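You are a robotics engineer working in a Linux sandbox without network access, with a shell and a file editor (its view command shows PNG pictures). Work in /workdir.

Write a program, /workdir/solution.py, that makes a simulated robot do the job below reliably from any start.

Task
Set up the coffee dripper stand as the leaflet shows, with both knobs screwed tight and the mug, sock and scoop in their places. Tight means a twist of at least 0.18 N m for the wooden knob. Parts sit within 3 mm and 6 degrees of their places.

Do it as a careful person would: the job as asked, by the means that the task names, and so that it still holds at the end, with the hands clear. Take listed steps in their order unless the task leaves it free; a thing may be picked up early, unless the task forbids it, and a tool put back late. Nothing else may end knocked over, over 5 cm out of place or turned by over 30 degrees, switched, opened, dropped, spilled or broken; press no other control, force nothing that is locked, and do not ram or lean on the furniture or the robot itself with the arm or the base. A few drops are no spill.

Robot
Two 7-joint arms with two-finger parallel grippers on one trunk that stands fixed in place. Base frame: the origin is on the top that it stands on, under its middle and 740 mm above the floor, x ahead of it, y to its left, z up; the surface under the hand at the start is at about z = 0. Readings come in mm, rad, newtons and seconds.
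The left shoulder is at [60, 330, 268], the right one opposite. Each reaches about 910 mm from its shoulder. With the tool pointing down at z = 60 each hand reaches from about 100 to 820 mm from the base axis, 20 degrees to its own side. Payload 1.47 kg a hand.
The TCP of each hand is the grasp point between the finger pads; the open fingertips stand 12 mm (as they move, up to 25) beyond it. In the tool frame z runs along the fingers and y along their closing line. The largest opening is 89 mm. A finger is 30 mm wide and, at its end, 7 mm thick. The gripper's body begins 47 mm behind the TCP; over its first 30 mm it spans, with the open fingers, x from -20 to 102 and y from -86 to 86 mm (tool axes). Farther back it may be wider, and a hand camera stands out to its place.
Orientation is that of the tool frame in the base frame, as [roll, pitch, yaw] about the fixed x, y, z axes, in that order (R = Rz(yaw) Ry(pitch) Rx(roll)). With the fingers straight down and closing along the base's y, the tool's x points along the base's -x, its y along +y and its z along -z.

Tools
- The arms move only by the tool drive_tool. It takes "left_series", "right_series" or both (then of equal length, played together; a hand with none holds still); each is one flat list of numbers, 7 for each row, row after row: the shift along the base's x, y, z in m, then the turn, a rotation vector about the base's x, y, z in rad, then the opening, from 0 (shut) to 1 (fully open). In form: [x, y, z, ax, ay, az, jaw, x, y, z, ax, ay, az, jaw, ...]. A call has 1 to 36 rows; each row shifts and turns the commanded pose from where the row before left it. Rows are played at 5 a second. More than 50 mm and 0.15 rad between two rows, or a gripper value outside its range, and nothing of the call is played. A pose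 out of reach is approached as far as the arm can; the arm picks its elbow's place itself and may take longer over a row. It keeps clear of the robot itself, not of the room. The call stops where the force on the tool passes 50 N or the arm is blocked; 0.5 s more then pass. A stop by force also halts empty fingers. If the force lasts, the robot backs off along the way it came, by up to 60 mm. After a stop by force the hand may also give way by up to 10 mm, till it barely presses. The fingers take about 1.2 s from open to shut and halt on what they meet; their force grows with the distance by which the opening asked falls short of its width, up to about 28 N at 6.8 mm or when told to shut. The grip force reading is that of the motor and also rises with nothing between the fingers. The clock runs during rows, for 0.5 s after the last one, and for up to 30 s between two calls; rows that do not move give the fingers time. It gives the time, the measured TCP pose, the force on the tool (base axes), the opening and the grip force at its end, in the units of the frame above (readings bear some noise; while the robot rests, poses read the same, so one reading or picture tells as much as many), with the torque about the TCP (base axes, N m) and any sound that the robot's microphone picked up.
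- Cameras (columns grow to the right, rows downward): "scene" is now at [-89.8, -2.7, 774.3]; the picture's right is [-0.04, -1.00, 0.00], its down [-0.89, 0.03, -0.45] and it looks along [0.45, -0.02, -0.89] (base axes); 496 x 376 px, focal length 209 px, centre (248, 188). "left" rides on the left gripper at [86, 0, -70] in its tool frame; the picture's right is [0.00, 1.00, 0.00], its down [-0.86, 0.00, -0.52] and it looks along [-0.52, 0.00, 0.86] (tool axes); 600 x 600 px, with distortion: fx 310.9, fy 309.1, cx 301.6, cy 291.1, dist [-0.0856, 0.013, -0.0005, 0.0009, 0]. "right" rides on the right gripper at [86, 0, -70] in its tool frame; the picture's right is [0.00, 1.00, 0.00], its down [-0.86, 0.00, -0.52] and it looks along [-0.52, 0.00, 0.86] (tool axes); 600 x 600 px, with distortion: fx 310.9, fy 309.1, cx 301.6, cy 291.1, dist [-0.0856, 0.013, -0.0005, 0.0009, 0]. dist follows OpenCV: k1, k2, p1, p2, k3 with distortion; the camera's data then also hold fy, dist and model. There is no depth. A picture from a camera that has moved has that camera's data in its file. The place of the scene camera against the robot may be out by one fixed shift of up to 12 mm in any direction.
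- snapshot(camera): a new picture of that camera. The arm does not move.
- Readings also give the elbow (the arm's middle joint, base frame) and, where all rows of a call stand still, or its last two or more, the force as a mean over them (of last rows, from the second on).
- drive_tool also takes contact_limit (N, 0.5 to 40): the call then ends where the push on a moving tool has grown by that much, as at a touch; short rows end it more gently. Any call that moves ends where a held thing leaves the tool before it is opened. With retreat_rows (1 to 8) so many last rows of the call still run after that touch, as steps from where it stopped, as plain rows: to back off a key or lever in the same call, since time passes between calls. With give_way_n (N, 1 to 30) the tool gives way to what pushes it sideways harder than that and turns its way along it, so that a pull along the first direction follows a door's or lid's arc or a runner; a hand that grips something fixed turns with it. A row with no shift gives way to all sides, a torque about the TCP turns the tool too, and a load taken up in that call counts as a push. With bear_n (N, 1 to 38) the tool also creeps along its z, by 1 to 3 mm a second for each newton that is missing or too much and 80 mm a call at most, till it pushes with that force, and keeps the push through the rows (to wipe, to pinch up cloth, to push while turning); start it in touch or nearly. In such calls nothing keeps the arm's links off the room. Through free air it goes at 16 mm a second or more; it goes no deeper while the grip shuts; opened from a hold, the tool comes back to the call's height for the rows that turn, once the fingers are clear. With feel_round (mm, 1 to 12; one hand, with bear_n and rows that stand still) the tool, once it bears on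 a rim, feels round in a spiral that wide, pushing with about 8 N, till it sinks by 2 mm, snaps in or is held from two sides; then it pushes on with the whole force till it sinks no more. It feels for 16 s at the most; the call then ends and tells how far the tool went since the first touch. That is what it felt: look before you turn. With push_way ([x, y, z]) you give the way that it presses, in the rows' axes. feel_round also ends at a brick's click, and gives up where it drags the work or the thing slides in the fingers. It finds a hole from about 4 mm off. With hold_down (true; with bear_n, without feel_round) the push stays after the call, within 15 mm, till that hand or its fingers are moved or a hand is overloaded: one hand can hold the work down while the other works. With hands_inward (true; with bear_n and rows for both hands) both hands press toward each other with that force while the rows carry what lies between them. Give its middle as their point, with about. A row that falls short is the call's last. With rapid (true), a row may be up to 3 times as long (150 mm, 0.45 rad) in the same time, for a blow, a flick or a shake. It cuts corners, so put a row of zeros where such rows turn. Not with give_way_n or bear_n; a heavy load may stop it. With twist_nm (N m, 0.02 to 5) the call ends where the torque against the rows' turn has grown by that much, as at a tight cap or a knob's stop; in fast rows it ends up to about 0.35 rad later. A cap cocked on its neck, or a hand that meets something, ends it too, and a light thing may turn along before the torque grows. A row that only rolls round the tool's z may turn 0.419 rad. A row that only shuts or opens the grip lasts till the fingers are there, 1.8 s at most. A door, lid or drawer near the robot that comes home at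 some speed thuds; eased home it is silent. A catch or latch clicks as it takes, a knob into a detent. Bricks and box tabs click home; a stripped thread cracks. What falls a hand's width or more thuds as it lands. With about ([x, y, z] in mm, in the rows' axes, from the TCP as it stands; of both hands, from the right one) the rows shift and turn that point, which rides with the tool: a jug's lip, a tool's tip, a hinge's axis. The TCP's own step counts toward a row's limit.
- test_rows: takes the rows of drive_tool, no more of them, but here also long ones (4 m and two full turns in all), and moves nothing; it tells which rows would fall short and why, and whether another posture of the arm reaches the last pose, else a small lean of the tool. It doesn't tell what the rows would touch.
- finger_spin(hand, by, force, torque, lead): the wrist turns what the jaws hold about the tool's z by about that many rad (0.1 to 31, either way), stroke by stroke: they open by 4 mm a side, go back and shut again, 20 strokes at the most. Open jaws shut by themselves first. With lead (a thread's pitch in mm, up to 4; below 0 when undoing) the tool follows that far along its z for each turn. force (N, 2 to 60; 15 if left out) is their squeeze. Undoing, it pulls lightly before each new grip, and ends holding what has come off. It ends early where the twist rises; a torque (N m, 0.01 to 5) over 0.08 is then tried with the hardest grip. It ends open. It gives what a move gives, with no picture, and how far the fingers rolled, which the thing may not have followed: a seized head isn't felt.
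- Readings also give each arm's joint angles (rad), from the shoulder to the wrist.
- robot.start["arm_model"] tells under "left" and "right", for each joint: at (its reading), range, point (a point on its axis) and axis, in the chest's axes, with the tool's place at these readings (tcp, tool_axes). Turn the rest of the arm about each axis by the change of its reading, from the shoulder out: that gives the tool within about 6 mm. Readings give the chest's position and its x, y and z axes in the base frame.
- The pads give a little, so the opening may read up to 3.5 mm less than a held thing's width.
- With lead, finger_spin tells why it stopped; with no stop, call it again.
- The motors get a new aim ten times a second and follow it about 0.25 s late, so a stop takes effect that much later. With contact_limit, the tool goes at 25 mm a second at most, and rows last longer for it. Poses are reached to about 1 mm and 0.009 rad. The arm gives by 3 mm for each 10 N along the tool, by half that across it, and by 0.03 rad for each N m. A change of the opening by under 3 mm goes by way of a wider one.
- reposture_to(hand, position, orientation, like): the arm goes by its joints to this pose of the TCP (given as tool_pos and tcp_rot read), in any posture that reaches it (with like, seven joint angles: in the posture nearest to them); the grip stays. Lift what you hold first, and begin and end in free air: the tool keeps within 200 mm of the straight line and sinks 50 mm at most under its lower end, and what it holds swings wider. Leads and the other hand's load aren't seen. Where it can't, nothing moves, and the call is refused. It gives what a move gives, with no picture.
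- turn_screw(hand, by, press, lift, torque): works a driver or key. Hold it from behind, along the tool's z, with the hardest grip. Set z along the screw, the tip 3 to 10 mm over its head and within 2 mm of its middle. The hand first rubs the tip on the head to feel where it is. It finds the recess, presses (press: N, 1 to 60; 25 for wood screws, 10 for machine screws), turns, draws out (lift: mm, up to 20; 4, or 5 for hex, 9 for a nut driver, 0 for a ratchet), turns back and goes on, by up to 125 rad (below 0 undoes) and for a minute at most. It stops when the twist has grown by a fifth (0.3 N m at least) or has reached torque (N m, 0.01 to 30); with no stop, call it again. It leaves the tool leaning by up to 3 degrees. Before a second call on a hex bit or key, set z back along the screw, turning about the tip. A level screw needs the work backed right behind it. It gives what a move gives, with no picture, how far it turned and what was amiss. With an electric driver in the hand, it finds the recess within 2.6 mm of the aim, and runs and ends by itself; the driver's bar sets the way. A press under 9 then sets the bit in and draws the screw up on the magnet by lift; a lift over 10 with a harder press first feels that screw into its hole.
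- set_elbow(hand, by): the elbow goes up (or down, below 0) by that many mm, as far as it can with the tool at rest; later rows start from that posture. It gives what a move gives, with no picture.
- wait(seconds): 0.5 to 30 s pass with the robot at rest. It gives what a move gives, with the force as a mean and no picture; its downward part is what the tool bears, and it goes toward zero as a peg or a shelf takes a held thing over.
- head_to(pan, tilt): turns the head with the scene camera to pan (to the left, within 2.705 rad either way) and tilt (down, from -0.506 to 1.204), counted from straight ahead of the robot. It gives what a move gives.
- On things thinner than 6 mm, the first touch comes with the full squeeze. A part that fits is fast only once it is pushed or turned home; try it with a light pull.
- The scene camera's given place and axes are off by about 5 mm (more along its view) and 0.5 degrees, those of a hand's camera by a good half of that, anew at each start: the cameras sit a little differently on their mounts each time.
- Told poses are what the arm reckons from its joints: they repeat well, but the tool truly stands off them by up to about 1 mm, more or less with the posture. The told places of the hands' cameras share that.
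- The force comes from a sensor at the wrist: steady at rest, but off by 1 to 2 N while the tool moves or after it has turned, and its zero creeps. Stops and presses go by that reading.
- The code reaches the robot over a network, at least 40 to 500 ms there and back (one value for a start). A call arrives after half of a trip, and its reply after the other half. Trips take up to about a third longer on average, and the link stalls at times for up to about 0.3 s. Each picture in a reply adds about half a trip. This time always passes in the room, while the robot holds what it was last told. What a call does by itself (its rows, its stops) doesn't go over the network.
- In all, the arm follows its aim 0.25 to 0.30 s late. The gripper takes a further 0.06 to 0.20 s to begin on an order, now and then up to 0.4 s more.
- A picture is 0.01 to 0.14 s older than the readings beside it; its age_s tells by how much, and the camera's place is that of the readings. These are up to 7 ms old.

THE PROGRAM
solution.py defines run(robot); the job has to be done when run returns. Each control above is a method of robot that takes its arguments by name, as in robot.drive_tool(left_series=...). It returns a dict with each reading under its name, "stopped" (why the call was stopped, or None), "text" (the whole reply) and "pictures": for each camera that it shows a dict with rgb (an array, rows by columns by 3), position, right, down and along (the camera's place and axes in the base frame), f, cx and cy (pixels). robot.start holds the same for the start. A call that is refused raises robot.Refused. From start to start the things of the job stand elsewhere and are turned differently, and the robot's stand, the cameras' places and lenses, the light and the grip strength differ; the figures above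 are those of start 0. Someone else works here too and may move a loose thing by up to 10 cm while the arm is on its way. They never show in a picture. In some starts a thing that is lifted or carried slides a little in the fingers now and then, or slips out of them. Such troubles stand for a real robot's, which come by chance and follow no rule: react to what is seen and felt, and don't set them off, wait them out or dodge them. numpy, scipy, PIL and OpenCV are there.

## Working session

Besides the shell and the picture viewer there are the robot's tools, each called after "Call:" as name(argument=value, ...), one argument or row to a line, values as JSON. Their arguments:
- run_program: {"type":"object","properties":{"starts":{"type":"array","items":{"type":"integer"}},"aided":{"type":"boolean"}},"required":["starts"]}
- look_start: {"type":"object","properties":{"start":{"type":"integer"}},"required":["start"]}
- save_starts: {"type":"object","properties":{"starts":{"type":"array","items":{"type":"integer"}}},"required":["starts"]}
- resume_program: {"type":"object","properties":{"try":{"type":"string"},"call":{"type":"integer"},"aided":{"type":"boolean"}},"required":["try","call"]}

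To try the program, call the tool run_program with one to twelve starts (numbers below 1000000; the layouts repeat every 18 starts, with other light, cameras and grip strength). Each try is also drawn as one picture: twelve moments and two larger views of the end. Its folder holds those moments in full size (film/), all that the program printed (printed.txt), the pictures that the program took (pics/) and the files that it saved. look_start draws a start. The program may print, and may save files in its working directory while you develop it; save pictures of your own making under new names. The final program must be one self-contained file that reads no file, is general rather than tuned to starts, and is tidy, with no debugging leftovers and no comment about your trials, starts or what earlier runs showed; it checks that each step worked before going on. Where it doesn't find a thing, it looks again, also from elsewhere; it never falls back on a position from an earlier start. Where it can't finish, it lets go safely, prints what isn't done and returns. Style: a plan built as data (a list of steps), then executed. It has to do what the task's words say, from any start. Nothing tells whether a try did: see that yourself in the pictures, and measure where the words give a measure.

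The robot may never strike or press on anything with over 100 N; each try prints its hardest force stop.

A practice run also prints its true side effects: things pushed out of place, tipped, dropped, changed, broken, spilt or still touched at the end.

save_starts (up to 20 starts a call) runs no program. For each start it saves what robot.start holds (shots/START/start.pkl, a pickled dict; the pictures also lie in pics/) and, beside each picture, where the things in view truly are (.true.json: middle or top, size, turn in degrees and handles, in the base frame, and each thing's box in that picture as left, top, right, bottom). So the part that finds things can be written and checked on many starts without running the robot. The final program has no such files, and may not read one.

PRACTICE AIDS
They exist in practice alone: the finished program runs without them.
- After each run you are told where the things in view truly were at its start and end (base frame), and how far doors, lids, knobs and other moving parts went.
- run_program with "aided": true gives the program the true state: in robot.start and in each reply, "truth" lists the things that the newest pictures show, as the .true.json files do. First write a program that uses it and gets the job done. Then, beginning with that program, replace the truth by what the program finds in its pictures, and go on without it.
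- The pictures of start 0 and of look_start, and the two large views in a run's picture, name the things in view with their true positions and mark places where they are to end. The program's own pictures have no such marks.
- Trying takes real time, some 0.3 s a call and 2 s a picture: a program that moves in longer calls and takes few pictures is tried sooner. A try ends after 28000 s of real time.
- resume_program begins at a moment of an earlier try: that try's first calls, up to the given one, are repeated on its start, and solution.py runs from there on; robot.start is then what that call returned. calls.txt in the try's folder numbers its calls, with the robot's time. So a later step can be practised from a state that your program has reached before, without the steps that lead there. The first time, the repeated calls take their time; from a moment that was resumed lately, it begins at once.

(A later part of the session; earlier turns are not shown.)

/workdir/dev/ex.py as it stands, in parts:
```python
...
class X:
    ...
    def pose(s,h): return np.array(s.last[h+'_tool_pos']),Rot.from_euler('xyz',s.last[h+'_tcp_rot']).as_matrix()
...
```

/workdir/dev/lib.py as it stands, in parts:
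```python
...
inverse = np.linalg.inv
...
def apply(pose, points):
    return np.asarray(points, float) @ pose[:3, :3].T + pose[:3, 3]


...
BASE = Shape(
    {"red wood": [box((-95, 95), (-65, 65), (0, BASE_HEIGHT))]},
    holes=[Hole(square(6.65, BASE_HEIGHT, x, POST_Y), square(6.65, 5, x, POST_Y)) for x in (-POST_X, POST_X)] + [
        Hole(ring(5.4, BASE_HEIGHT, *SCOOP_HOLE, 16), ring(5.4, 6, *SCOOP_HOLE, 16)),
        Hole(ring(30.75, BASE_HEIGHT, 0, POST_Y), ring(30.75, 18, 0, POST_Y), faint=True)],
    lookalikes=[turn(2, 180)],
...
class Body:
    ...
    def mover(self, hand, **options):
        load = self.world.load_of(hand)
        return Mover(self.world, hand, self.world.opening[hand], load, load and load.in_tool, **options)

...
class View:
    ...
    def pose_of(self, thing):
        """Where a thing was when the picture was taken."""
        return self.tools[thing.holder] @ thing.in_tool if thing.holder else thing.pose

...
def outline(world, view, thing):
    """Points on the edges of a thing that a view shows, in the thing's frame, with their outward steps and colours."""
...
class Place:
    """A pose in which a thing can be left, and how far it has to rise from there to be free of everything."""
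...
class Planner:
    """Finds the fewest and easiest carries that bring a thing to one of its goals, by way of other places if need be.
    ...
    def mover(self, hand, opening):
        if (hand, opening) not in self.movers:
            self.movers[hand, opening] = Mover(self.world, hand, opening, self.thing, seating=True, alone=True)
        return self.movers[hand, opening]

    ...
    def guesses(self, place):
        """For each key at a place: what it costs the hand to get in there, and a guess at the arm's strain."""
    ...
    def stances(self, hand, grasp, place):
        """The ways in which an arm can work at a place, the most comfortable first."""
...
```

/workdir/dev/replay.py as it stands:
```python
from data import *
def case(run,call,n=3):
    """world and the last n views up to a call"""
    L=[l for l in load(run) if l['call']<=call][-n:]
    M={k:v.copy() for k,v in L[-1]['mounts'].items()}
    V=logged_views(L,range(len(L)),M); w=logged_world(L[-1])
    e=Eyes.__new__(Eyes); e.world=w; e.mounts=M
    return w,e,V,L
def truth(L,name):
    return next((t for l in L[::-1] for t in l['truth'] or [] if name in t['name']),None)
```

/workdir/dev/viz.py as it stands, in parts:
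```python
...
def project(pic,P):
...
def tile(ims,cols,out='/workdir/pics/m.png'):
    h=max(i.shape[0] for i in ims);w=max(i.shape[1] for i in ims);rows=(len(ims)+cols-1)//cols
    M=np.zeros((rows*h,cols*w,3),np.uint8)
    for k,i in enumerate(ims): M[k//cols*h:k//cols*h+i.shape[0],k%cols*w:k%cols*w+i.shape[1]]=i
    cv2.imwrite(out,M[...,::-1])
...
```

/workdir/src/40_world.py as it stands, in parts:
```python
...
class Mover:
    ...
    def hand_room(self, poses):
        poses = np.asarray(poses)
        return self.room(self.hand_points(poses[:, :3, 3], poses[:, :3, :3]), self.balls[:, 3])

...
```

```bash
cd /workdir; cat dev/data.py | head -70; cat dev/calls.py; for r in 176 172 174; do ls runs/026_start$r/pics | tail -3; done; grep -c . runs/026_start176/calls.txt; cd dev; python3 calls.py 026_start174 120 137 left_tool_pos left_opening left_force | cut -c1-200
```

```text
import sys,glob,json; sys.path.insert(0,'/workdir/dev')
from viz import *
from lib import *
np.set_printoptions(precision=2,suppress=True,linewidth=170)
def truths(layout):
    T={}
    items=[t for c in ['scene','left','right'] for t in json.load(open(f'/workdir/shots/{layout}/pics/000_{c}.true.json'))['things']]
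    for f in glob.glob('/workdir/runs/0[01][09]_start*/log.pkl'):
        if int(f.split('start')[1].split('/')[0])%18==layout and f.split('/')[3][:3] in('009','010'):
            for l in pickle.load(open(f,'rb')): items+=l['truth'] or []
    for t in items: T[(t['name'],round(t['centre'][0]/8),round(t['centre'][1]/8))]=t
    out=[]
    for t in T.values():
        if not any(o['name']==t['name'] and norm(np.subtract(o['centre'],t['centre']))<5 for o in out): out.append(t)
    return out
if __name__=='__main__':
    A={l:truths(l) for l in range(18)}
    pickle.dump(A,open('/workdir/dev/truth.pkl','wb'))
    for l in A: print(l,len(A[l]),[(t['name'],t['centre'],t['yaw']) for t in A[l] if t['name'] in('leaflet','clay beaker','scoop block')])
TRUTH=pickle.load(open('/workdir/dev/truth.pkl','rb'))
class FakeRobot:
    def __init__(s,st): s.start=st
def world_at(state,w=None):
    w=w or World(); Body(FakeRobot(state),w); return w
def mounts(): return {c:np.zeros(6) for c in ('scene','left','right')}
def views_of(run,sel=None,M=None):
    M=M or mounts(); out=[]
    for i,l in enumerate(load(run)):
        if sel and not sel(i,l): continue
        out.append(View(l['cam'],l['pic'],world_at(l['state']),M[l['cam']]))
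    return out
PANS=sorted([f.split('/')[3] for f in glob.glob('/workdir/runs/009_*/log.pkl')+glob.glob('/workdir/runs/010_*/log.pkl')])
def layout(r): return int(r.split('start')[1])%18
NAMES={'dripper base':BASE,'dripper post':POST,'dripper top':TOP,'enamel mug':MUG,'cotton coffee sock':SOCK,'coffee scoop':SCOOP,'wooden knob':KNOB,'scoop block':BLOCK,'leaflet':LEAFLET,'clay beaker':BEAKER}
def true_poses(t):
    """candidate poses for a truth entry"""
    s=NAMES[t['name']]; c=np.array(t['centre']); yaw=t['yaw']; tilt=t['tilt']
    if s is POST and tilt>45: Rs=[turn(2,yaw+90-heading(s.rests[0][:3,2]))@s.rests[0]]
    elif s is SCOOP and tilt>45: Rs=[turn(2,yaw)@turn(0,tilt)]
    elif s is SOCK and tilt>45:
        Rs=[turn(2,yaw-heading(r[:3,0]))@r for r in s.rests[:2]]
    else: Rs=[turn(2,yaw)]
    cen=s.centre if s is not LEAFLET else np.array([0,0,133.])
    return [make_pose(c-R[:3,:3]@cen,R[:3,:3]) for R in Rs]
def true_world(truth,table=None):
    w=World(); w.table=table
    for t in truth:
        s=NAMES[t['name']]; th=next((x for x in w.things if x.shape is s and x.pose is None),None)
        if th: th.pose=true_poses(t)[0]
    return w
def overlay(w,v,things,size=400,zoom=None,at=None,reach=3):
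    pts=[];
    for th in things:
        l,o,c=outline(w,v,th); pts.append(v.project(apply(v.pose_of(th),l)))
    allp=np.concatenate(pts)
    if not len(allp): return np.zeros((size,size,3),np.uint8)
    lo,hi=allp.min(0)-10,allp.max(0)+10; c=(lo+hi)/2 if at is None else v.project(np.array(at,float)); k=zoom or size/max(hi-lo)
    A=np.array([[k,0,size/2-k*c[0]],[0,k,size/2-k*c[1]]])
    g=np.clip(v.rgb*min(3,110/np.median(v.rgb)),0,255).astype(np.uint8)
    im=cv2.warpAffine(g,A,(size,size),flags=cv2.INTER_CUBIC)
    for p in allp: cv2.circle(im,tuple(((A@np.r_[p,1])*16).astype(int)),12,(0,255,0),-1,cv2.LINE_AA,4)
    return im
def logged_world(l):
    w=World(); w.table=l.get('table')
    for t in w.things:
        if 'things' in l: t.pose,t.holder,t.in_tool,t.seat=l['things'][t.name]
    return world_at(l['state'],w)
def logged_views(L,idx,M=None,table=None):
    M=M or mounts(); out=[]
    for i in idx:
from data import *
def calls(run,a,b,names=()):
    B=beliefs(run); L={l['call']:l for l in pickle.load(open(f'/workdir/runs/{run}/log.pkl','rb'))}
    for k in range(a,b+1):
        if k not in B: break
        c,arg=B[k-1]['next']; s=B[k]['state']; h=arg.get('hand') or arg.get('camera') or ('left' if 'left_series' in arg else 'right')
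        if c=='snapshot':
            print(k,'snap',h,'; '.join('%s %s y%.0f t%.0f'%(t['name'].split()[-1],np.int_(t['centre']),t['yaw'],t['tilt']) for t in L[k]['truth'] or [] if any(n in t['name'] for n in names))); continue
        if h not in HANDS: print(k,c); continue
        rows=np.reshape(arg.get(h+'_series',[0]*7),(-1,7))
        print(k,c[:5],h[0],B[k-1]['stack'][1 if c!='drive_tool' else 2],B[k-1]['stack'][3],len(rows),(rows.sum(0)[:3]*1000).round(1),{x:y for x,y in arg.items() if x in('contact_limit','twist_nm','bear_n')} or '','->',np.array(s[h+'_tool_pos']),'o',s[h+'_opening'],'F',np.array(s[h+'_force']),'STOP' if s.get('stopped') else '')
if __name__=='__main__': calls(sys.argv[1],int(sys.argv[2]),int(sys.argv[3]),sys.argv[4:])
239_left.png
241_left.json
241_left.png
239_left.png
242_left.json
242_left.png
882_right.png
885_right.json
885_right.png
212
120 snap left 
121 drive l new fingers_round 2 [  0.3  -7.  -14.5]  -> [183.  -71.9  66.9] o 40.2 F [ 0.1  0.2 -0.2] 
122 drive l fingers_round __enter__ 3 [-0.6  0.8 -0.4]  -> [182.  -70.7  67. ] o 40.2 F [ 0.4  0.2 -0.4] 
123 drive l new fingers_round 3 [  0.4  -0.4 -40.5] {'contact_limit': 4.0} -> [182.4 -70.8  25.8] o 40.2 F [ 0.1  0.  -0.1] 
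124 snap left 
125 drive l grip new 2 [0. 0. 0.]  -> [182.2 -71.1  26. ] o 19.9 F [-0.1 -0.5  0.1] 
126 drive l new pick 3 [ 0.  0. 25.]  -> [182.4 -71.3  50.6] o 19.9 F [-0.3 -0.5 -0.6] 
127 repos l <genexpr> travel 1 [0 0 0]  -> [365.9 122.9 258.4] o 19.9 F [ 0.1 -0.1 -0.8] 
128 repos l <genexpr> travel 1 [0 0 0]  -> [221.1 206.6 165.1] o 19.9 F [ 0.  -0.5  0. ] 
129 snap left 
130 repos r <genexpr> travel 1 [0 0 0]  -> [379.5 -66.4 277.1] o 81.9 F [-0.3 -1.5 -0.7] 
131 repos r <genexpr> travel 1 [0 0 0]  -> [313.3 -22.2 102.7] o 81.9 F [ 1.5  0.4 -0.7] 
132 snap right 
133 repos r <genexpr> travel 1 [0 0 0]  -> [294.3   2.1 117.9] o 81.9 F [ 0.9 -1.3 -1.5] 
134 repos r <genexpr> travel 1 [0 0 0]  -> [272.   24.  138.5] o 81.9 F [-0.4 -0.6 -1.7] 
135 repos r <genexpr> travel 1 [0 0 0]  -> [264.2  29.2  88.8] o 81.9 F [-0.5  0.  -1.3] 
136 snap right 
137 repos r <genexpr> travel 1 [0 0 0]  -> [ 420.9 -462.1  384.7] o 81.9 F [ 0.3 -0.5  0. ] 
```

```bash
cd /workdir/dev; export OMP_NUM_THREADS=1 OPENBLAS_NUM_THREADS=1; python3 calls.py 026_start174 113 146 post | grep snap| cut -c1-200; cat > /tmp/v1.py <<'E'
import sys; sys.path.insert(0,'/workdir/dev')
from replay import *
ims=[]
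for run,calls,name in (('026_start174',(115,120,124,129,136,144),'post B'),('026_start172',(116,118,126),'post A'),('026_start176',(185,187,189),'post A')):
    for c in calls:
        w,e,V,L=case(run,c,1); v=V[0]
        im=np.clip(v.rgb*min(3,110/np.median(v.rgb)),0,255).astype(np.uint8).copy()
        t=w[name]
        if t.pose is not None:
            l,o,cc=outline(w,v,t)
            for p in v.project(apply(v.pose_of(t),l)): cv2.circle(im,tuple(p.astype(int)),1,(0,255,0),-1)
        cv2.putText(im,f'{run[-3:]} {c}',(10,30),0,1,(255,0,0),2)
        ims.append(cv2.resize(im,(450,450),interpolation=cv2.INTER_AREA))
tile(ims,4)
E
python3 /tmp/v1.py; grep -n "def tile" -A6 viz.py
```

```text
113 snap right post [134 100 118] y57 t0; post [186 -66  10] y89 t90
115 snap right post [134 100 118] y57 t0; post [186 -66  10] y89 t90
120 snap left post [134 100 118] y57 t0; post [121 -70  10] y89 t90
124 snap left post [134 100 118] y57 t0; post [121 -70  10] y89 t90
129 snap left post [134 100 118] y57 t0; post [208 215 226] y57 t0
132 snap right post [134 100 118] y57 t0; post [208 215 226] y57 t0
136 snap right post [134 100 118] y57 t0; post [208 215 226] y57 t0
144 snap left post [134 100 118] y57 t0; post [255 -45  10] y45 t90
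28:def tile(ims,cols,out='/workdir/pics/m.png'):
29-    h=max(i.shape[0] for i in ims);w=max(i.shape[1] for i in ims);rows=(len(ims)+cols-1)//cols
30-    M=np.zeros((rows*h,cols*w,3),np.uint8)
31-    for k,i in enumerate(ims): M[k//cols*h:k//cols*h+i.shape[0],k%cols*w:k%cols*w+i.shape[1]]=i
32-    cv2.imwrite(out,M[...,::-1])
33-def load(r):
34-    L=pickle.load(open(f'/workdir/runs/{r}/log.pkl','rb'))
```

View /workdir/pics/m.png

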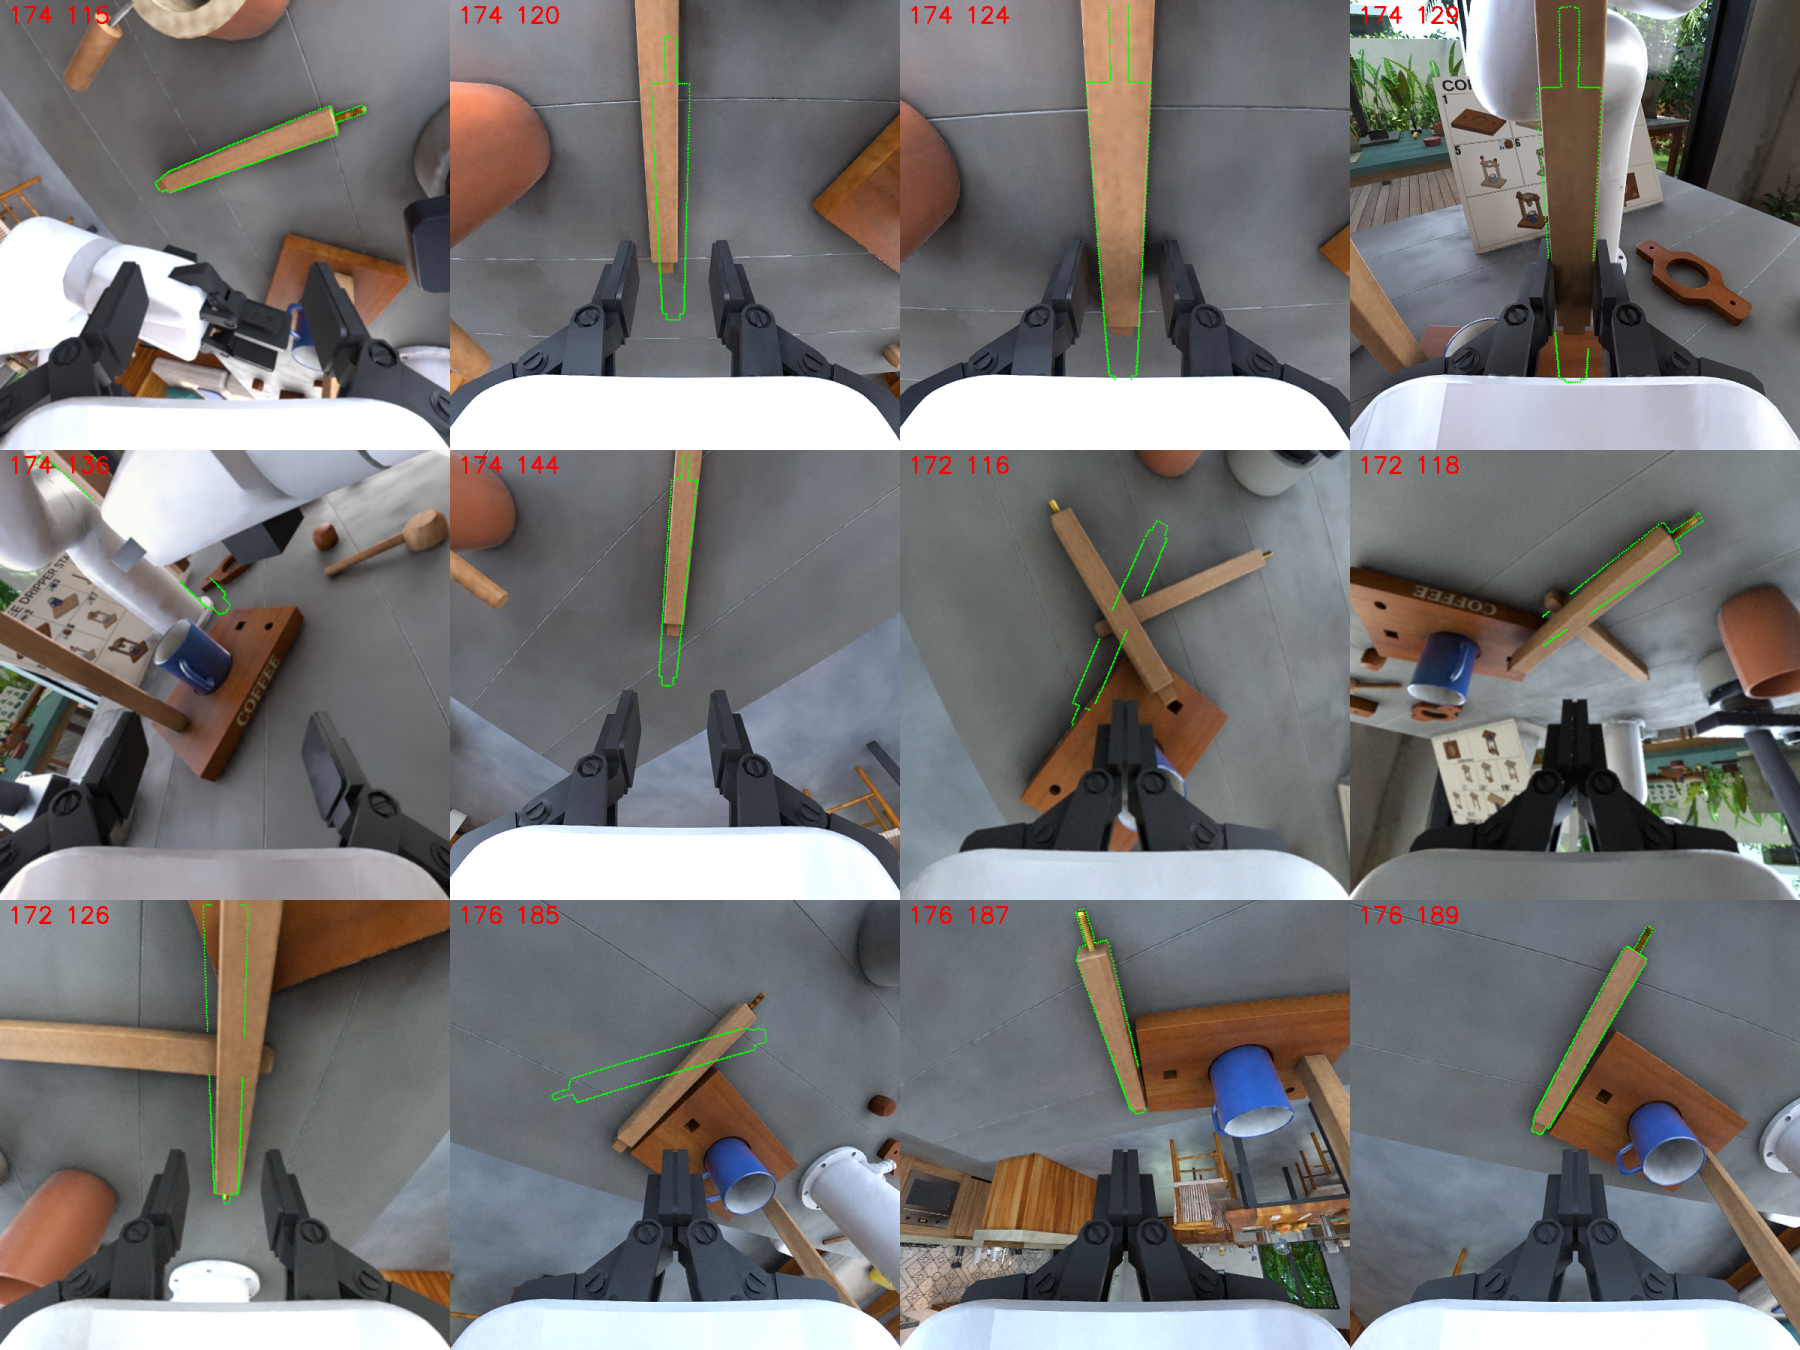

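```bash
cd /workdir/dev; export OMP_NUM_THREADS=1 OPENBLAS_NUM_THREADS=1; cat > /tmp/v2.py <<'E'
import sys; sys.path.insert(0,'/workdir/dev')
from replay import *
w,e,V,L=case('026_start176',191,1); t=w['post A']; print(t.pose)
p=Planner(w,t); pl=Place(t.pose); sq,st=p.guesses(pl); print(pl.lift,len(p.grasps),np.isfinite(sq).sum(),np.isfinite(sq+st).sum())
for k in np.flatnonzero(np.isfinite(sq)): 
    h,g=p.keys[k]; print(h,g.pose[:3,3].round(),(t.pose@g.pose)[:3,2].round(2),sq[k],st[k].round(1),len(list(p.stances(h,g,pl))))
print(apply(inverse(t.pose),apply(w['base'].pose,BASE.corners)).round())
for g in p.grasps:
    T=t.pose@g.pose
    if T[2,2]<-0.99: print(g.pose[:3,3].round(),T[:3,0].round(1),p.mover('left',g.opening).hand_room(T[None]))
E
python3 /tmp/v2.py; sed -n 1,200p ../src/40_world.py
```

```text
[[ -0.     0.52  -0.85 358.5 ]
 [ -0.    -0.85  -0.52 142.63]
 [ -1.    -0.     0.     9.99]
 [  0.     0.     0.     1.  ]]
45.0 192 0 0
[[  11.  -12.    9.]
 [ -11.  -12.    9.]
 [  10.  -17.  139.]
 [ -12.  -17.  139.]
 [  11. -202.    1.]
 [ -11. -202.    1.]
 [  10. -207.  131.]
 [ -12. -207.  131.]]
[-17.   0. 113.] [ 0.9  0.5 -0. ] [-12.32]
[-17.   0. 113.] [-0.9 -0.5  0. ] [-12.32]
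[-17.   0. 135.] [ 0.9  0.5 -0. ] [-12.17]
[-17.   0. 135.] [-0.9 -0.5  0. ] [-12.17]
[-17.   0.  91.] [ 0.9  0.5 -0. ] [-12.47]
[-17.   0.  91.] [-0.9 -0.5  0. ] [-12.47]
[-17.   0. 155.] [ 0.9  0.5 -0. ] [-3.33]
[-17.   0. 155.] [-0.9 -0.5  0. ] [-3.33]
[-17.   0.  71.] [ 0.9  0.5 -0. ] [-12.61]
[-17.   0.  71.] [-0.9 -0.5  0. ] [-12.61]


# ------------------------------------------------------------------------------------- what is where, and room to move

TABLE_HALF, PLANK = np.array([600.0, 375.0]), 125.0
WALL_BEHIND_TABLE, CEILING = 90.0, 900.0
FAR = 40.0
TRAVEL_SLACK, APPROACH = 14.0, 55.0
JOINT_LEVER = np.array([750, 750, 550, 550, 300, 300, 150.0])


class World:
    """The program's belief: the table (x along it, y toward the wall), the things, and the state of both arms.

    `booked` lists postures that an arm is about to take, and that the other arm has to leave free, and `barred` those
    in which it was stopped by something unseen. While a thing is missing, the arms keep off where it was `last_seen`.
    """

    def __init__(self):
        self.table, self.floor = None, 0.0
        self.things = [Thing(name, shape) for name, shape in (
            ("leaflet", LEAFLET), ("base", BASE), ("top", TOP), ("post A", POST), ("post B", POST), ("mug", MUG),
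            ("beaker", BEAKER), ("sock", SOCK), ("block", BLOCK), ("scoop", SCOOP), ("knob A", KNOB),
            ("knob B", KNOB))]
        self.joints, self.tool, self.opening = {}, {}, {}
        self.booked, self.barred, self.last_seen = {hand: [] for hand in HANDS}, {hand: [] for hand in HANDS}, {}

    def __getitem__(self, name):
        return next(thing for thing in self.things if thing.name == name)

    def located(self):
        return [thing for thing in self.things if thing.pose is not None]

    def poses(self):
        return {thing: thing.pose for thing in self.located()}

    def load_of(self, hand):
        return next((thing for thing in self.things if thing.holder == hand), None)

    def frame(self):
        """The base and what stands on it to carry the other parts."""
        return [thing for thing in self.located()
                if thing.shape is BASE or thing.seat is not None and thing.shape in (POST, TOP)]

    def put(self, thing, pose):
        """Records a thing's pose; what sits on the base follows the base."""
        thing.pose = pose
        if thing.holder:
            thing.in_tool = inverse(self.tool[thing.holder]) @ pose
        elif thing.seat is not None:
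            thing.seat = inverse(self["base"].pose) @ pose
        elif thing.shape is BASE:
            for part in self.things:
                if part.seat is not None:
                    part.pose = pose @ part.seat

    @contextmanager
    def supposing(self):
        """Lets poses and seats be changed for a while, to think ahead."""
        record = [(thing, thing.pose, thing.seat) for thing in self.things]
        try:
            yield
        finally:
            for thing, pose, seat in record:
                thing.pose, thing.seat = pose, seat

    @contextmanager
    def keeping_above(self, height):
        """Keeps the hands and forearms high for a while, since there may be things that have not been found."""
        self.floor = height
        try:
            yield
        finally:
            self.floor = 0.0

    def forget(self, thing):
        """Records that it is not known where a thing is, nor what sits on it."""
        riders = [part for part in self.things if part.seat is not None] if thing.shape is BASE else []
        for part in (thing, *riders):
            part.pose = None
        thing.seat = None

    def drop(self, thing):
        """Records that a thing has fallen, for a first guess straight down."""
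        rest = thing.shape.rests[0]
        thing.holder, thing.pose = None, shift(*(thing.centre - apply(rest, thing.shape.centre))[:2]) @ rest

    def inside_table(self, points):
        """How far points lie inside the table's outline; negative beyond it."""
        return (TABLE_HALF - np.abs(apply(inverse(self.table), points)[..., :2])).min(-1)

    def arm_balls(self, hand, joints=None):
        """Rows of (x, y, z, radius) that cover an arm and its gripper, as it stands or in another posture."""
        centres, radii, position, rotation = link_balls(hand, self.joints[hand] if joints is None else joints)
        gripper = np.r_[palm_balls(self.opening[hand]), finger_balls(self.opening[hand])]
        return np.r_[np.c_[centres, radii], np.c_[gripper[:, :3] @ rotation.T + position, gripper[:, 3]]]

    def swept(self, hand, path):
        return np.concatenate([self.arm_balls(hand, joints) for joints in path])


def ball_gaps(balls, others):
    """How far each of some balls is from the nearest of the others."""
    return (cdist(balls[:, :3], others[:, :3]) - others[:, 3] - balls[:, 3:]).min(1)


class Mover:
    """Measures the room around one arm, with its fingers at some opening and perhaps a load in them.

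    A clearance is what is left after the safety margins, so anything from zero up is fine. `seating` leaves the load
    itself out, for moves that end in touch; `alone` assumes that the other arm will have made way; `fence` keeps the
    tool that far inside the table's outline.
    """

    def __init__(self, world, hand, opening, load=None, in_tool=None, slack=0.0, seating=False, alone=False, fence=-np.inf):
        self.world, self.hand, self.slack, self.fence = world, hand, slack, fence
        groups = [palm_balls(opening) + (0, 0, 0, 4), finger_balls(opening) + (0, 0, 0, 0.5)]
        if load and not seating:
            groups.append(np.c_[apply(in_tool, load.shape.balls[:, :3]), load.shape.balls[:, 3] + 20 * (not load.width)])
        self.balls = np.concatenate(groups) + (0, 0, 0, slack)
        poses = {**world.last_seen, **world.poses()}
        self.obstacles = [(inverse(pose), apply(pose, thing.shape.centre), thing.shape.radius, thing.shape, 2.0)
                          for thing, pose in poses.items() if thing is not load and thing.shape is not LEAFLET]
        self.obstacles += [(np.eye(4), solid.frame[:3, 3], solid.radius, solid, 3.0) for solid in TRUNK]
        leaflet = world["leaflet"].pose
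        if leaflet is not None:
            self.obstacles += [(inverse(leaflet), apply(leaflet, solid.frame[:3, 3]), solid.radius, solid, 10.0)
                               for solid in LEAFLET.solids + LEAFLET_PROP]
        self.other_arm = None if alone else world.swept(OTHER[hand], [None, *world.booked[OTHER[hand]]])

    def room(self, points, radii, berth=2.0, floor=True):
        """Least clearance of each set of balls, points (n, balls, 3), to all that is not this arm.

        berth is the margin to the berths round the columns.
        """
        wall = TABLE_HALF[1] + WALL_BEHIND_TABLE - (points - self.world.table[:3, 3]) @ self.world.table[:3, 1]
        left = np.min([CEILING - points[..., 2], wall] + [points[..., 2] - self.world.floor] * floor, axis=0)
        left = np.minimum(left - radii, FAR).ravel()
        flat, needed = points.reshape(-1, 3), np.tile(radii, len(points))
        obstacles = self.obstacles + [(np.eye(4), solid.frame[:3, 3], solid.radius, solid, berth) for solid in BERTHS]
        near = cdist([o[1] for o in obstacles], flat) - needed < np.array([[o[2] + o[4] + FAR] for o in obstacles])
        for (to_local, _, _, body, margin), rows in zip(obstacles, near):
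            if rows.any():
                left[rows] = np.minimum(left[rows], body.distance(apply(to_local, flat[rows])) - needed[rows] - margin)
        if self.other_arm is not None:
            left = np.minimum(left, (cdist(flat, self.other_arm[:, :3]) - self.other_arm[:, 3]).min(1) - needed - 6)
        return left.reshape(len(points), -1).min(1)

    def hand_points(self, positions, rotations):
        return self.balls[:, :3] @ np.swapaxes(rotations, 1, 2) + positions[:, None]

    def hand_room(self, poses):
        poses = np.asarray(poses)
        return self.room(self.hand_points(poses[:, :3, 3], poses[:, :3, :3]), self.balls[:, 3])

    def arm_room(self, joints):
        """Least clearance of the arm in each of some postures; those that the robot does not take as told have none."""
        centres, radii, positions, rotations = link_balls(self.hand, joints)
        points = np.concatenate([centres, self.hand_points(positions, rotations)], 1)
        needed = np.r_[radii + 10 + self.slack / 2, self.balls[:, 3]]
        own = norm(points[:, OUTER_START:, None] - centres[:, None, :UPPER_COUNT + 1], axis=-1)
        own = (own - needed[OUTER_START:, None] - radii[:UPPER_COUNT + 1]).min((1, 2))
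        elbow_up = np.maximum(arm_frames(self.hand, joints)[1]["elbow"][:, 2] - positions[:, 2] - 40,
                              300 * (0.3 - np.abs(swivel(self.hand, joints))))
        unbarred = [np.abs(joints - barred) @ JOINT_LEVER / 10 - 30 for barred in self.world.barred[self.hand]]
        upper, lower, hand = slice(UPPER_COUNT), slice(UPPER_COUNT, LINK_COUNT), slice(LINK_COUNT, None)
        return np.min([own, elbow_up, *unbarred, self.world.inside_table(positions) - self.fence,
                       self.room(points[:, upper], needed[upper], -np.inf, floor=False),
                       self.room(points[:, lower], needed[lower], -14.0), self.room(points[:, hand], needed[hand])], axis=0)

    def ranked_postures(self, pose):
        """The postures that reach a pose with room to spare, the most comfortable first, and their costs."""
        joints = postures(self.hand, pose, 120)
        cost = (0.5 * swivel(self.hand, joints) ** 2 + 4 * np.maximum(0.4 - limit_margin(joints), 0)
                + 3 * np.maximum(0.25 - np.abs(joints[:, 1]), 0) + np.clip(0.6 - 2 * joints[:, 5], 0, 1.2)
                + 0.12 * (joints[:, [2, 4]] ** 2).sum(1)
                + np.abs(joints - self.world.joints[self.hand]) @ JOINT_LEVER / 12000)
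        joints, cost = joints[cost < 5], cost[cost < 5]
        if not len(joints):
            return joints, cost
        room = self.arm_room(joints)
        cost = cost + (FAR - room) / 80
        order = [i for i in np.argsort(cost) if room[i] >= 0]
        return joints[order], cost[order]

    def straight_way(self, joints, pose):
        """The posture in which the arm ends a straight move of the tool, if that is free and smooth."""
        way = follow(self.hand, joints, [pose])
        smooth = way is not None and limit_margin(way).min() > 0.1 and np.abs(np.diff(way, axis=0)).max() < 0.17
        return way[-1] if smooth and self.arm_room(way[1:]).min() >= 0 else None

    def free_way(self, joints, tools):
        """The postures at as many of some tool poses, in a row, as the arm can pass and still draw back from."""
        passed = [joints]
        for tool in tools:
            way = follow(self.hand, passed[-1], [tool])
            if way is None or limit_margin(way[-1]) < min(0.25, limit_margin(passed[-1])):
                break
            passed.append(way[-1])
        count = np.cumprod(self.arm_room(np.array(passed))[1:] >= 0).sum()
```

```bash
cd /workdir; cat runs/02[346]_*/trace.txt | awk '$3=="loose"{n=$4; i=5; if($5=="A"||$5=="B")i=6; split($(i+1),a,"/"); if($i==1) print n, a[1]}' | python3 -c "
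import sys,collections,numpy as np
d=collections.defaultdict(list)
for l in sys.stdin: n,s=l.split(); d[n].append(float(s))
for n in d: print(n,len(d[n]),np.percentile(d[n],[2,5,10,25,50,90]).round(2))"; grep -h "slipped\|turned over\|cannot be made" runs/02[2346]_*/trace.txt | cut -c10- | sort | uniq -c; ls -d runs/02[2346]_* | wc -l
```

```text
mug 41 [0.14 0.29 0.74 0.78 0.83 0.9 ]
post 183 [0.04 0.63 0.66 0.92 0.98 1.  ]
top 35 [0.25 0.43 0.52 0.8  0.84 0.89]
knob 119 [0.43 0.58 0.62 0.65 0.7  0.77]
sock 38 [0.78 0.84 0.87 0.92 0.94 0.98]
scoop 43 [0.07 0.1  0.89 0.96 0.99 1.  ]
base 15 [0.91 0.94 0.96 0.97 0.98 0.99]
      3    TROUBLE the post A slipped out of the fingers
      1    TROUBLE the post B cannot be made out in the hand
      2    TROUBLE the post B slipped out of the fingers
      2    TROUBLE the scoop slipped out of the fingers
      1    TROUBLE the scoop turned over in the fingers
      1    TROUBLE the top cannot be made out
      7    TROUBLE the top cannot be made out in the hand
      1    TROUBLE the top slipped out of the fingers
33
```

```bash
cd /workdir; sed -n '/left post/,/right post/p' runs/026_start162/trace.txt | cut -c1-150 | awk '/touch/{n++; if(n%6!=1) next} {print}' | head -60; echo;  sed -n '/right post/,/== top\|== left post/p' runs/026_start177/trace.txt | cut -c1-150 | awk '/touch/{n++; if(n%6!=1) next} {print}' | head -40
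```

```text
  88  198 == left post into its socket
  90  202    loose post A 1 0.81/243 belief [214.  -31.5  10. ] 134/90 true [214.0, -31.0, 10.0] 48/90
  90  202   leg post A ('left', True, np.float64(4.7)) cpu 0
  96  216    still post A True [1.3 0. ] belief [215.2 -32.2  10. ] 134/90 true [214.0, -31.0, 10.0] 48/90
  99  220    still post A True [0.7 0. ] belief [214.6 -31.8  10. ] 134/90 true [214.0, -31.0, 10.0] 48/90
 100  222    grip left 20.0 20
 109  236    on stand post A 3 0.79/514 [ 5.1 45.3  0.6  0.1] belief [192.4  91.5 163.1] 93/1 true [193.0, 91.0, 162.0] 3/1
 109  236    on stand post A 3 0.79/513 [ 5.3 45.4  0.6  0.1] belief [192.3  91.6 163.2] 93/1 true [193.0, 91.0, 162.0] 3/1
 116  249     touch True [ 0.1 -0.4 16.4]
 148  290     touch True [ 1.   0.2 16.5]
 185  338     touch True [ 1.2 -0.8 16.4]
 220  384     touch True [ 3.1 -0.4 14.6]
 221  385    lower False [ 1.7 -0.2 19.6]
 222  386   TROUBLE the post A did not go in
 222  386 == left post into its socket
 222  386   leg post A ('left', True, np.float64(6.6)) cpu 0
 233  408    on stand post A 3 0.82/465 [ 2.2 44.6  0.2 -0.1] belief [187.6  92.9 162.4] 93/0 true [188.0, 92.0, 162.0] 3/0
 233  408    on stand post A 3 0.83/463 [ 3.2 44.8  0.1 -0.1] belief [188.   93.  162.6] 93/0 true [188.0, 92.0, 162.0] 3/0
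 270  461     touch True [ 0.1  1.1 16.2]
 296  494     touch True [ 1.9  0.8 16.1]
 330  538     touch True [ 1.4  2.  16.2]
 338  549    lower False [ 2.9  0.6 19.2]
 339  550   TROUBLE the post A did not go in
 339  550 == left post into its socket
 339  550   leg post A ('left', True, np.float64(9.6)) cpu 0
 351  574    on stand post A 3 0.83/518 [ 5.  44.3  0.1  0.1] belief [186.2  96.4 162.1] 93/0 true [187.0, 96.0, 162.0] 3/0
 351  574    on stand post A 3 0.83/516 [ 5.1 44.2  0.1  0.1] belief [186.3  96.5 162. ] 93/0 true [187.0, 96.0, 162.0] 3/0
 370  603    on stand post A 2 0.81/375 [ 1.1  1.   0.1 -0.2] belief [190.5  93.4 118.8] 93/0 true [191.0, 91.0, 118.0] 3/0
 370  603    lower True [ 0.8 -1.2  0.3]
 374  609    on stand post A 2 0.82/470 [0.9 1.  0.3 0. ] belief [191.1  93.2 118.8] 93/0 true [192.0, 91.0, 118.0] 3/0
 374  609   checked post A True [ 0.  0.  0. -0.]
 374  609 == right post into its socket

 132  270 == right post into its socket
 135  276    loose post B 1 0.99/222 belief [387.4 -57.6  10. ] 41/90 true [388.0, -57.0, 10.0] 131/90
 135  276   leg post B ('left', True, np.float64(4.2)) cpu 0
 138  280    still post B True [1.5 0.2] belief [386.2 -58.3  10. ] 41/90 true [388.0, -57.0, 10.0] 131/90
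 143  286    still post B True [1.2 0. ] belief [387.4 -58.6  10. ] 41/90 true [388.0, -57.0, 10.0] 131/90
 144  288    grip left 19.9 20
 150  298    on stand post B 2 0.90/395 [ 4.4 46.4  0.1 89.6] belief [127.8 170.7 164.5] -175/0 true [129.0, 170.0, 164.0] 95/0
 153  317     touch True [ 0.5  0.5 15.7]
 181  350     touch True [ 1.3  0.  16. ]
 210  384     touch True [ 1.9 -1.1 17.7]
 244  423     touch True [ 2.4 -0.7 17.5]
 245  424    lower False [ 2.4  0.4 18.8]
 246  426   TROUBLE the post B did not go in
 246  426 == right post into its socket
 246  426   leg post B ('left', True, np.float64(4.5)) cpu 0
 257  447    on stand post B 3 0.90/617 [  3.8  38.8   1.1 -89.8] belief [122.8 172.5 156.8] 5/1 true [125.0, 172.0, 156.0] -85/1
 267  462    on stand post B 2 0.84/388 [  0.9   0.5   0.3 -90.1] belief [125.5 169.9 118.6] 5/0 true [127.0, 170.0, 118.0] -85/0
 267  462    lower True [0.9 0.8 0.9]
 271  468    on stand post B 2 0.98/475 [  0.8   0.3   0.1 -89.8] belief [126.  169.5 118.3] 5/0 true [128.0, 169.0, 118.0] -85/0
 271  468   checked post B True [  0.   0.   0. -90.]
 271  468 == top over the studs
```

```bash
cd /workdir; grep -n "^def \|^class \|^[A-Z_, ]* = " src/10_geometry.py src/20_arm.py | cut -c1-150; grep -n "def from_twist" -A8 src/10_geometry.py; grep -n "def shifting" -A14 src/10_geometry.py; grep -n "def tip_reach" -A32 src/20_arm.py; cat dev/ed.py
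```

```text
src/10_geometry.py:16:X, Y, Z = np.eye(3)
src/10_geometry.py:21:class Trouble(Exception):
src/10_geometry.py:25:class Refusal(Trouble):
src/10_geometry.py:29:class Blocked(Trouble):
src/10_geometry.py:33:class Lost(Trouble):
src/10_geometry.py:39:def unit(v):
src/10_geometry.py:43:def axis_rotation(axis, angle):
src/10_geometry.py:54:def make_pose(position=(0, 0, 0), rotation=np.eye(3)):
src/10_geometry.py:60:def shift(x=0.0, y=0.0, z=0.0):
src/10_geometry.py:64:def turn(axis, degrees):
src/10_geometry.py:68:def raised(pose, height):
src/10_geometry.py:72:def apply(pose, points):
src/10_geometry.py:76:def rotation_vector(rotation):
src/10_geometry.py:80:def roll_pitch_yaw(pose):
src/10_geometry.py:86:def from_twist(twist):
src/10_geometry.py:90:def to_twist(pose):
src/10_geometry.py:94:def difference(start, end):
src/10_geometry.py:99:def gap(a, b):
src/10_geometry.py:105:def between(start, end, fraction):
src/10_geometry.py:110:def shifting(start, end):
src/10_geometry.py:115:def turning(pose, degrees):
src/10_geometry.py:120:def heading(vector):
src/10_geometry.py:124:def direction(degrees, elevation=0.0):
src/10_geometry.py:129:def wrap(degrees):
src/10_geometry.py:133:def tilt_of(pose):
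src/10_geometry.py:137:def evenly_spread(count):
src/10_geometry.py:142:def on_table(x, y, yaw=0.0):
src/10_geometry.py:146:def pointing_down(yaw, lean=0.0):
src/10_geometry.py:153:class Solid:
src/10_geometry.py:194:def ring(radius, z, x=0.0, y=0.0, count=32):
src/10_geometry.py:199:def square(half, z, x=0.0, y=0.0):
src/10_geometry.py:203:def box(xs, ys, zs, frame=np.eye(4)):
src/10_geometry.py:207:def prism(outline, zs):
src/10_geometry.py:211:def lathe(profile, frame=np.eye(4), count=32):
src/10_geometry.py:216:def rod(start, end, radius, count=12):
src/10_geometry.py:222:def quartered(points):
src/10_geometry.py:227:def ball_row(start, end, count, radius):
src/20_arm.py:5:HANDS = ("left", "right")
src/20_arm.py:6:OTHER = {"left": "right", "right": "left"}
src/20_arm.py:7:SIDE = {"left": -1.0, "right": 1.0}
src/20_arm.py:8:SHOULDER = {"left": np.array([60, 330, 268.0]), "right": np.array([60, -330, 268.0])}
src/20_arm.py:9:UPPER_ARM, FOREARM, WRIST_TO_TCP = np.array([[52.5, 0, 293], [-77.5, 0, 342.5], [-76, 0, 246.8]])
src/20_arm.py:10:TOOL_FLIP = np.diag([-1.0, -1.0, 1.0])
src/20_arm.py:11:JOINT_LOW = np.array([-3.054, -2.024, -3.054, -0.052, -3.054, -1.658, -3.054])
src/20_arm.py:12:JOINT_HIGH = np.array([3.054, 2.059, 3.054, 3.159, 3.054, 3.106, 3.054])
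src/20_arm.py:13:FULL_OPENING = 88.8
src/20_arm.py:14:CAMERA_IN_TOOL = shift(86, 0, -70) @ turn(1, -31.2) @ turn(2, 90)
src/20_arm.py:17:LINK_BALLS = (
src/20_arm.py:26:LINK_COUNT = sum(len(balls) for _, _, balls in LINK_BALLS)
src/20_arm.py:27:UPPER_COUNT, OUTER_START = 6, 15
src/20_arm.py:29:TRUNK = [rod((0, 0, 80), (-175, 0, 850), 21), box((-132, 82), (-28, 28), (0, 100)),
src/20_arm.py:31:FEET = [shift(*SHOULDER[hand][:2]) for hand in HANDS]
src/20_arm.py:32:COLUMNS = [piece for foot in FEET for piece in (lathe([(53, 0), (53, 322)], foot, 16), lathe([(65, 0), (65, 12)], foot, 16),
src/20_arm.py:35:BERTHS = [piece for foot in FEET for piece in (lathe([(79, 0), (79, 335)], foot, 16), box((-145, 0), (-62, 62), (0, 85), foot))]
src/20_arm.py:38:def joint_signs(hand):
src/20_arm.py:42:def arm_frames(hand, joints):
src/20_arm.py:51:def tool_pose(hand, joints):
src/20_arm.py:56:def postures(hand, pose, samples=160):
src/20_arm.py:87:def limit_margin(joints):
src/20_arm.py:91:def swivel(hand, joints):
src/20_arm.py:99:def follow(hand, joints, poses):
src/20_arm.py:120:def tip_reach(opening):
src/20_arm.py:125:def link_outset(opening):
src/20_arm.py:130:def finger_balls(opening):
src/20_arm.py:137:def palm_balls(opening):
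src/20_arm.py:149:def hand_solids(opening):
src/20_arm.py:163:CAMERA_HOUSING = [box((72, 116), (-19, 19), (-105, -64)), rod((35, 0, -125), (85, 0, -92), 8, 6)]
src/20_arm.py:166:def link_balls(hand, joints):
86:def from_twist(twist):
87-    return make_pose(twist[:3], Rotation.from_rotvec(twist[3:]).as_matrix())
88-
89-
90-def to_twist(pose):
91-    return np.r_[pose[:3, 3], rotation_vector(pose[:3, :3])]
92-
93-
94-def difference(start, end):
110:def shifting(start, end):
111-    """Poses in short steps along the straight way from one pose to another."""
112-    return [between(start, end, share) for share in np.linspace(0, 1, int(gap(start, end)[0] / 12) + 2)[1:]]
113-
114-
115-def turning(pose, degrees):
116-    """Poses in short steps of a turn about a pose's own z."""
117-    return [pose @ turn(2, angle) for angle in np.linspace(0, degrees, int(abs(degrees) / 5.5) + 2)[1:]]
118-
119-
120-def heading(vector):
121-    return np.degrees(np.arctan2(vector[1], vector[0]))
122-
123-
124-def direction(degrees, elevation=0.0):
120:def tip_reach(opening):
121-    """How far the fingertips stand beyond the TCP; the fingers swing forward as they shut."""
122-    return 25.1 - 62 + np.sqrt(62 ** 2 - ((opening - 14) / 2) ** 2)
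123-
124-
125-def link_outset(opening):
126-    """Place (y, z) of the outer corner of a finger's linkage."""
127-    return np.interp(opening, (0, 44, 89), (46, 62, 78)), np.interp(opening, (0, 44, 89), (-40, -50, -70))
128-
129-
130-def finger_balls(opening):
131-    tip, half = tip_reach(opening), opening / 2
132-    balls = [ball_row((-12.5, side * (half + y), tip - z), (12.5, side * (half + y), tip - z), count, radius)
133-             for side in (1, -1) for y, z, radius, count in ((3.5, 3.5, 3.5, 4), (8, 15, 5, 3), (8, 28, 5, 3))]
134-    return np.concatenate(balls)
135-
136-
137-def palm_balls(opening):
138-    tip, half = tip_reach(opening), opening / 2
139-    y, z = link_outset(opening)
140-    balls = [(0, 0, -165, 46), (0, -42, -167, 14), (0, 42, -167, 14), (-45, 0, -92, 22), (-45, 0, -112, 22),
141-             (94, 0, -84, 23), (62, 0, -107, 12)]
142-    for side in (1, -1):
143-        balls += [(8, side * (half + 9), tip - 45, 12), (-8, side * (half + 9), tip - 45, 12), (0, side * y, z, 12),
144-                  (0, side * (y + half + 9) / 2, (z + tip - 45) / 2, 12), (0, side * 34, -68, 27),
145-                  (0, side * 24, -100, 34), (0, side * 14, -135, 40)]
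146-    return np.array(balls + [(0, 0, -70, 26)], float)
147-
148-
149-def hand_solids(opening):
150-    """The gripper in its tool frame, drawn a little large: what it hides from a camera."""
151-    tip, half = tip_reach(opening), opening / 2
152-    y, z = link_outset(opening)
def sub(f,a,b):
    p='/workdir/'+(f if '/' in f else 'src/'+f); s=open(p).read(); assert s.count(a)==1,(f,a,s.count(a)); open(p,'w').write(s.replace(a,b))
def cut(f,a,b,new=''):
    p='/workdir/'+(f if '/' in f else 'src/'+f); s=open(p).read(); assert s.count(a)==1,(f,a,s.count(a)); i=s.index(a); j=s.index(b,i+1); open(p,'w').write(s[:i]+new+s[j:])
```

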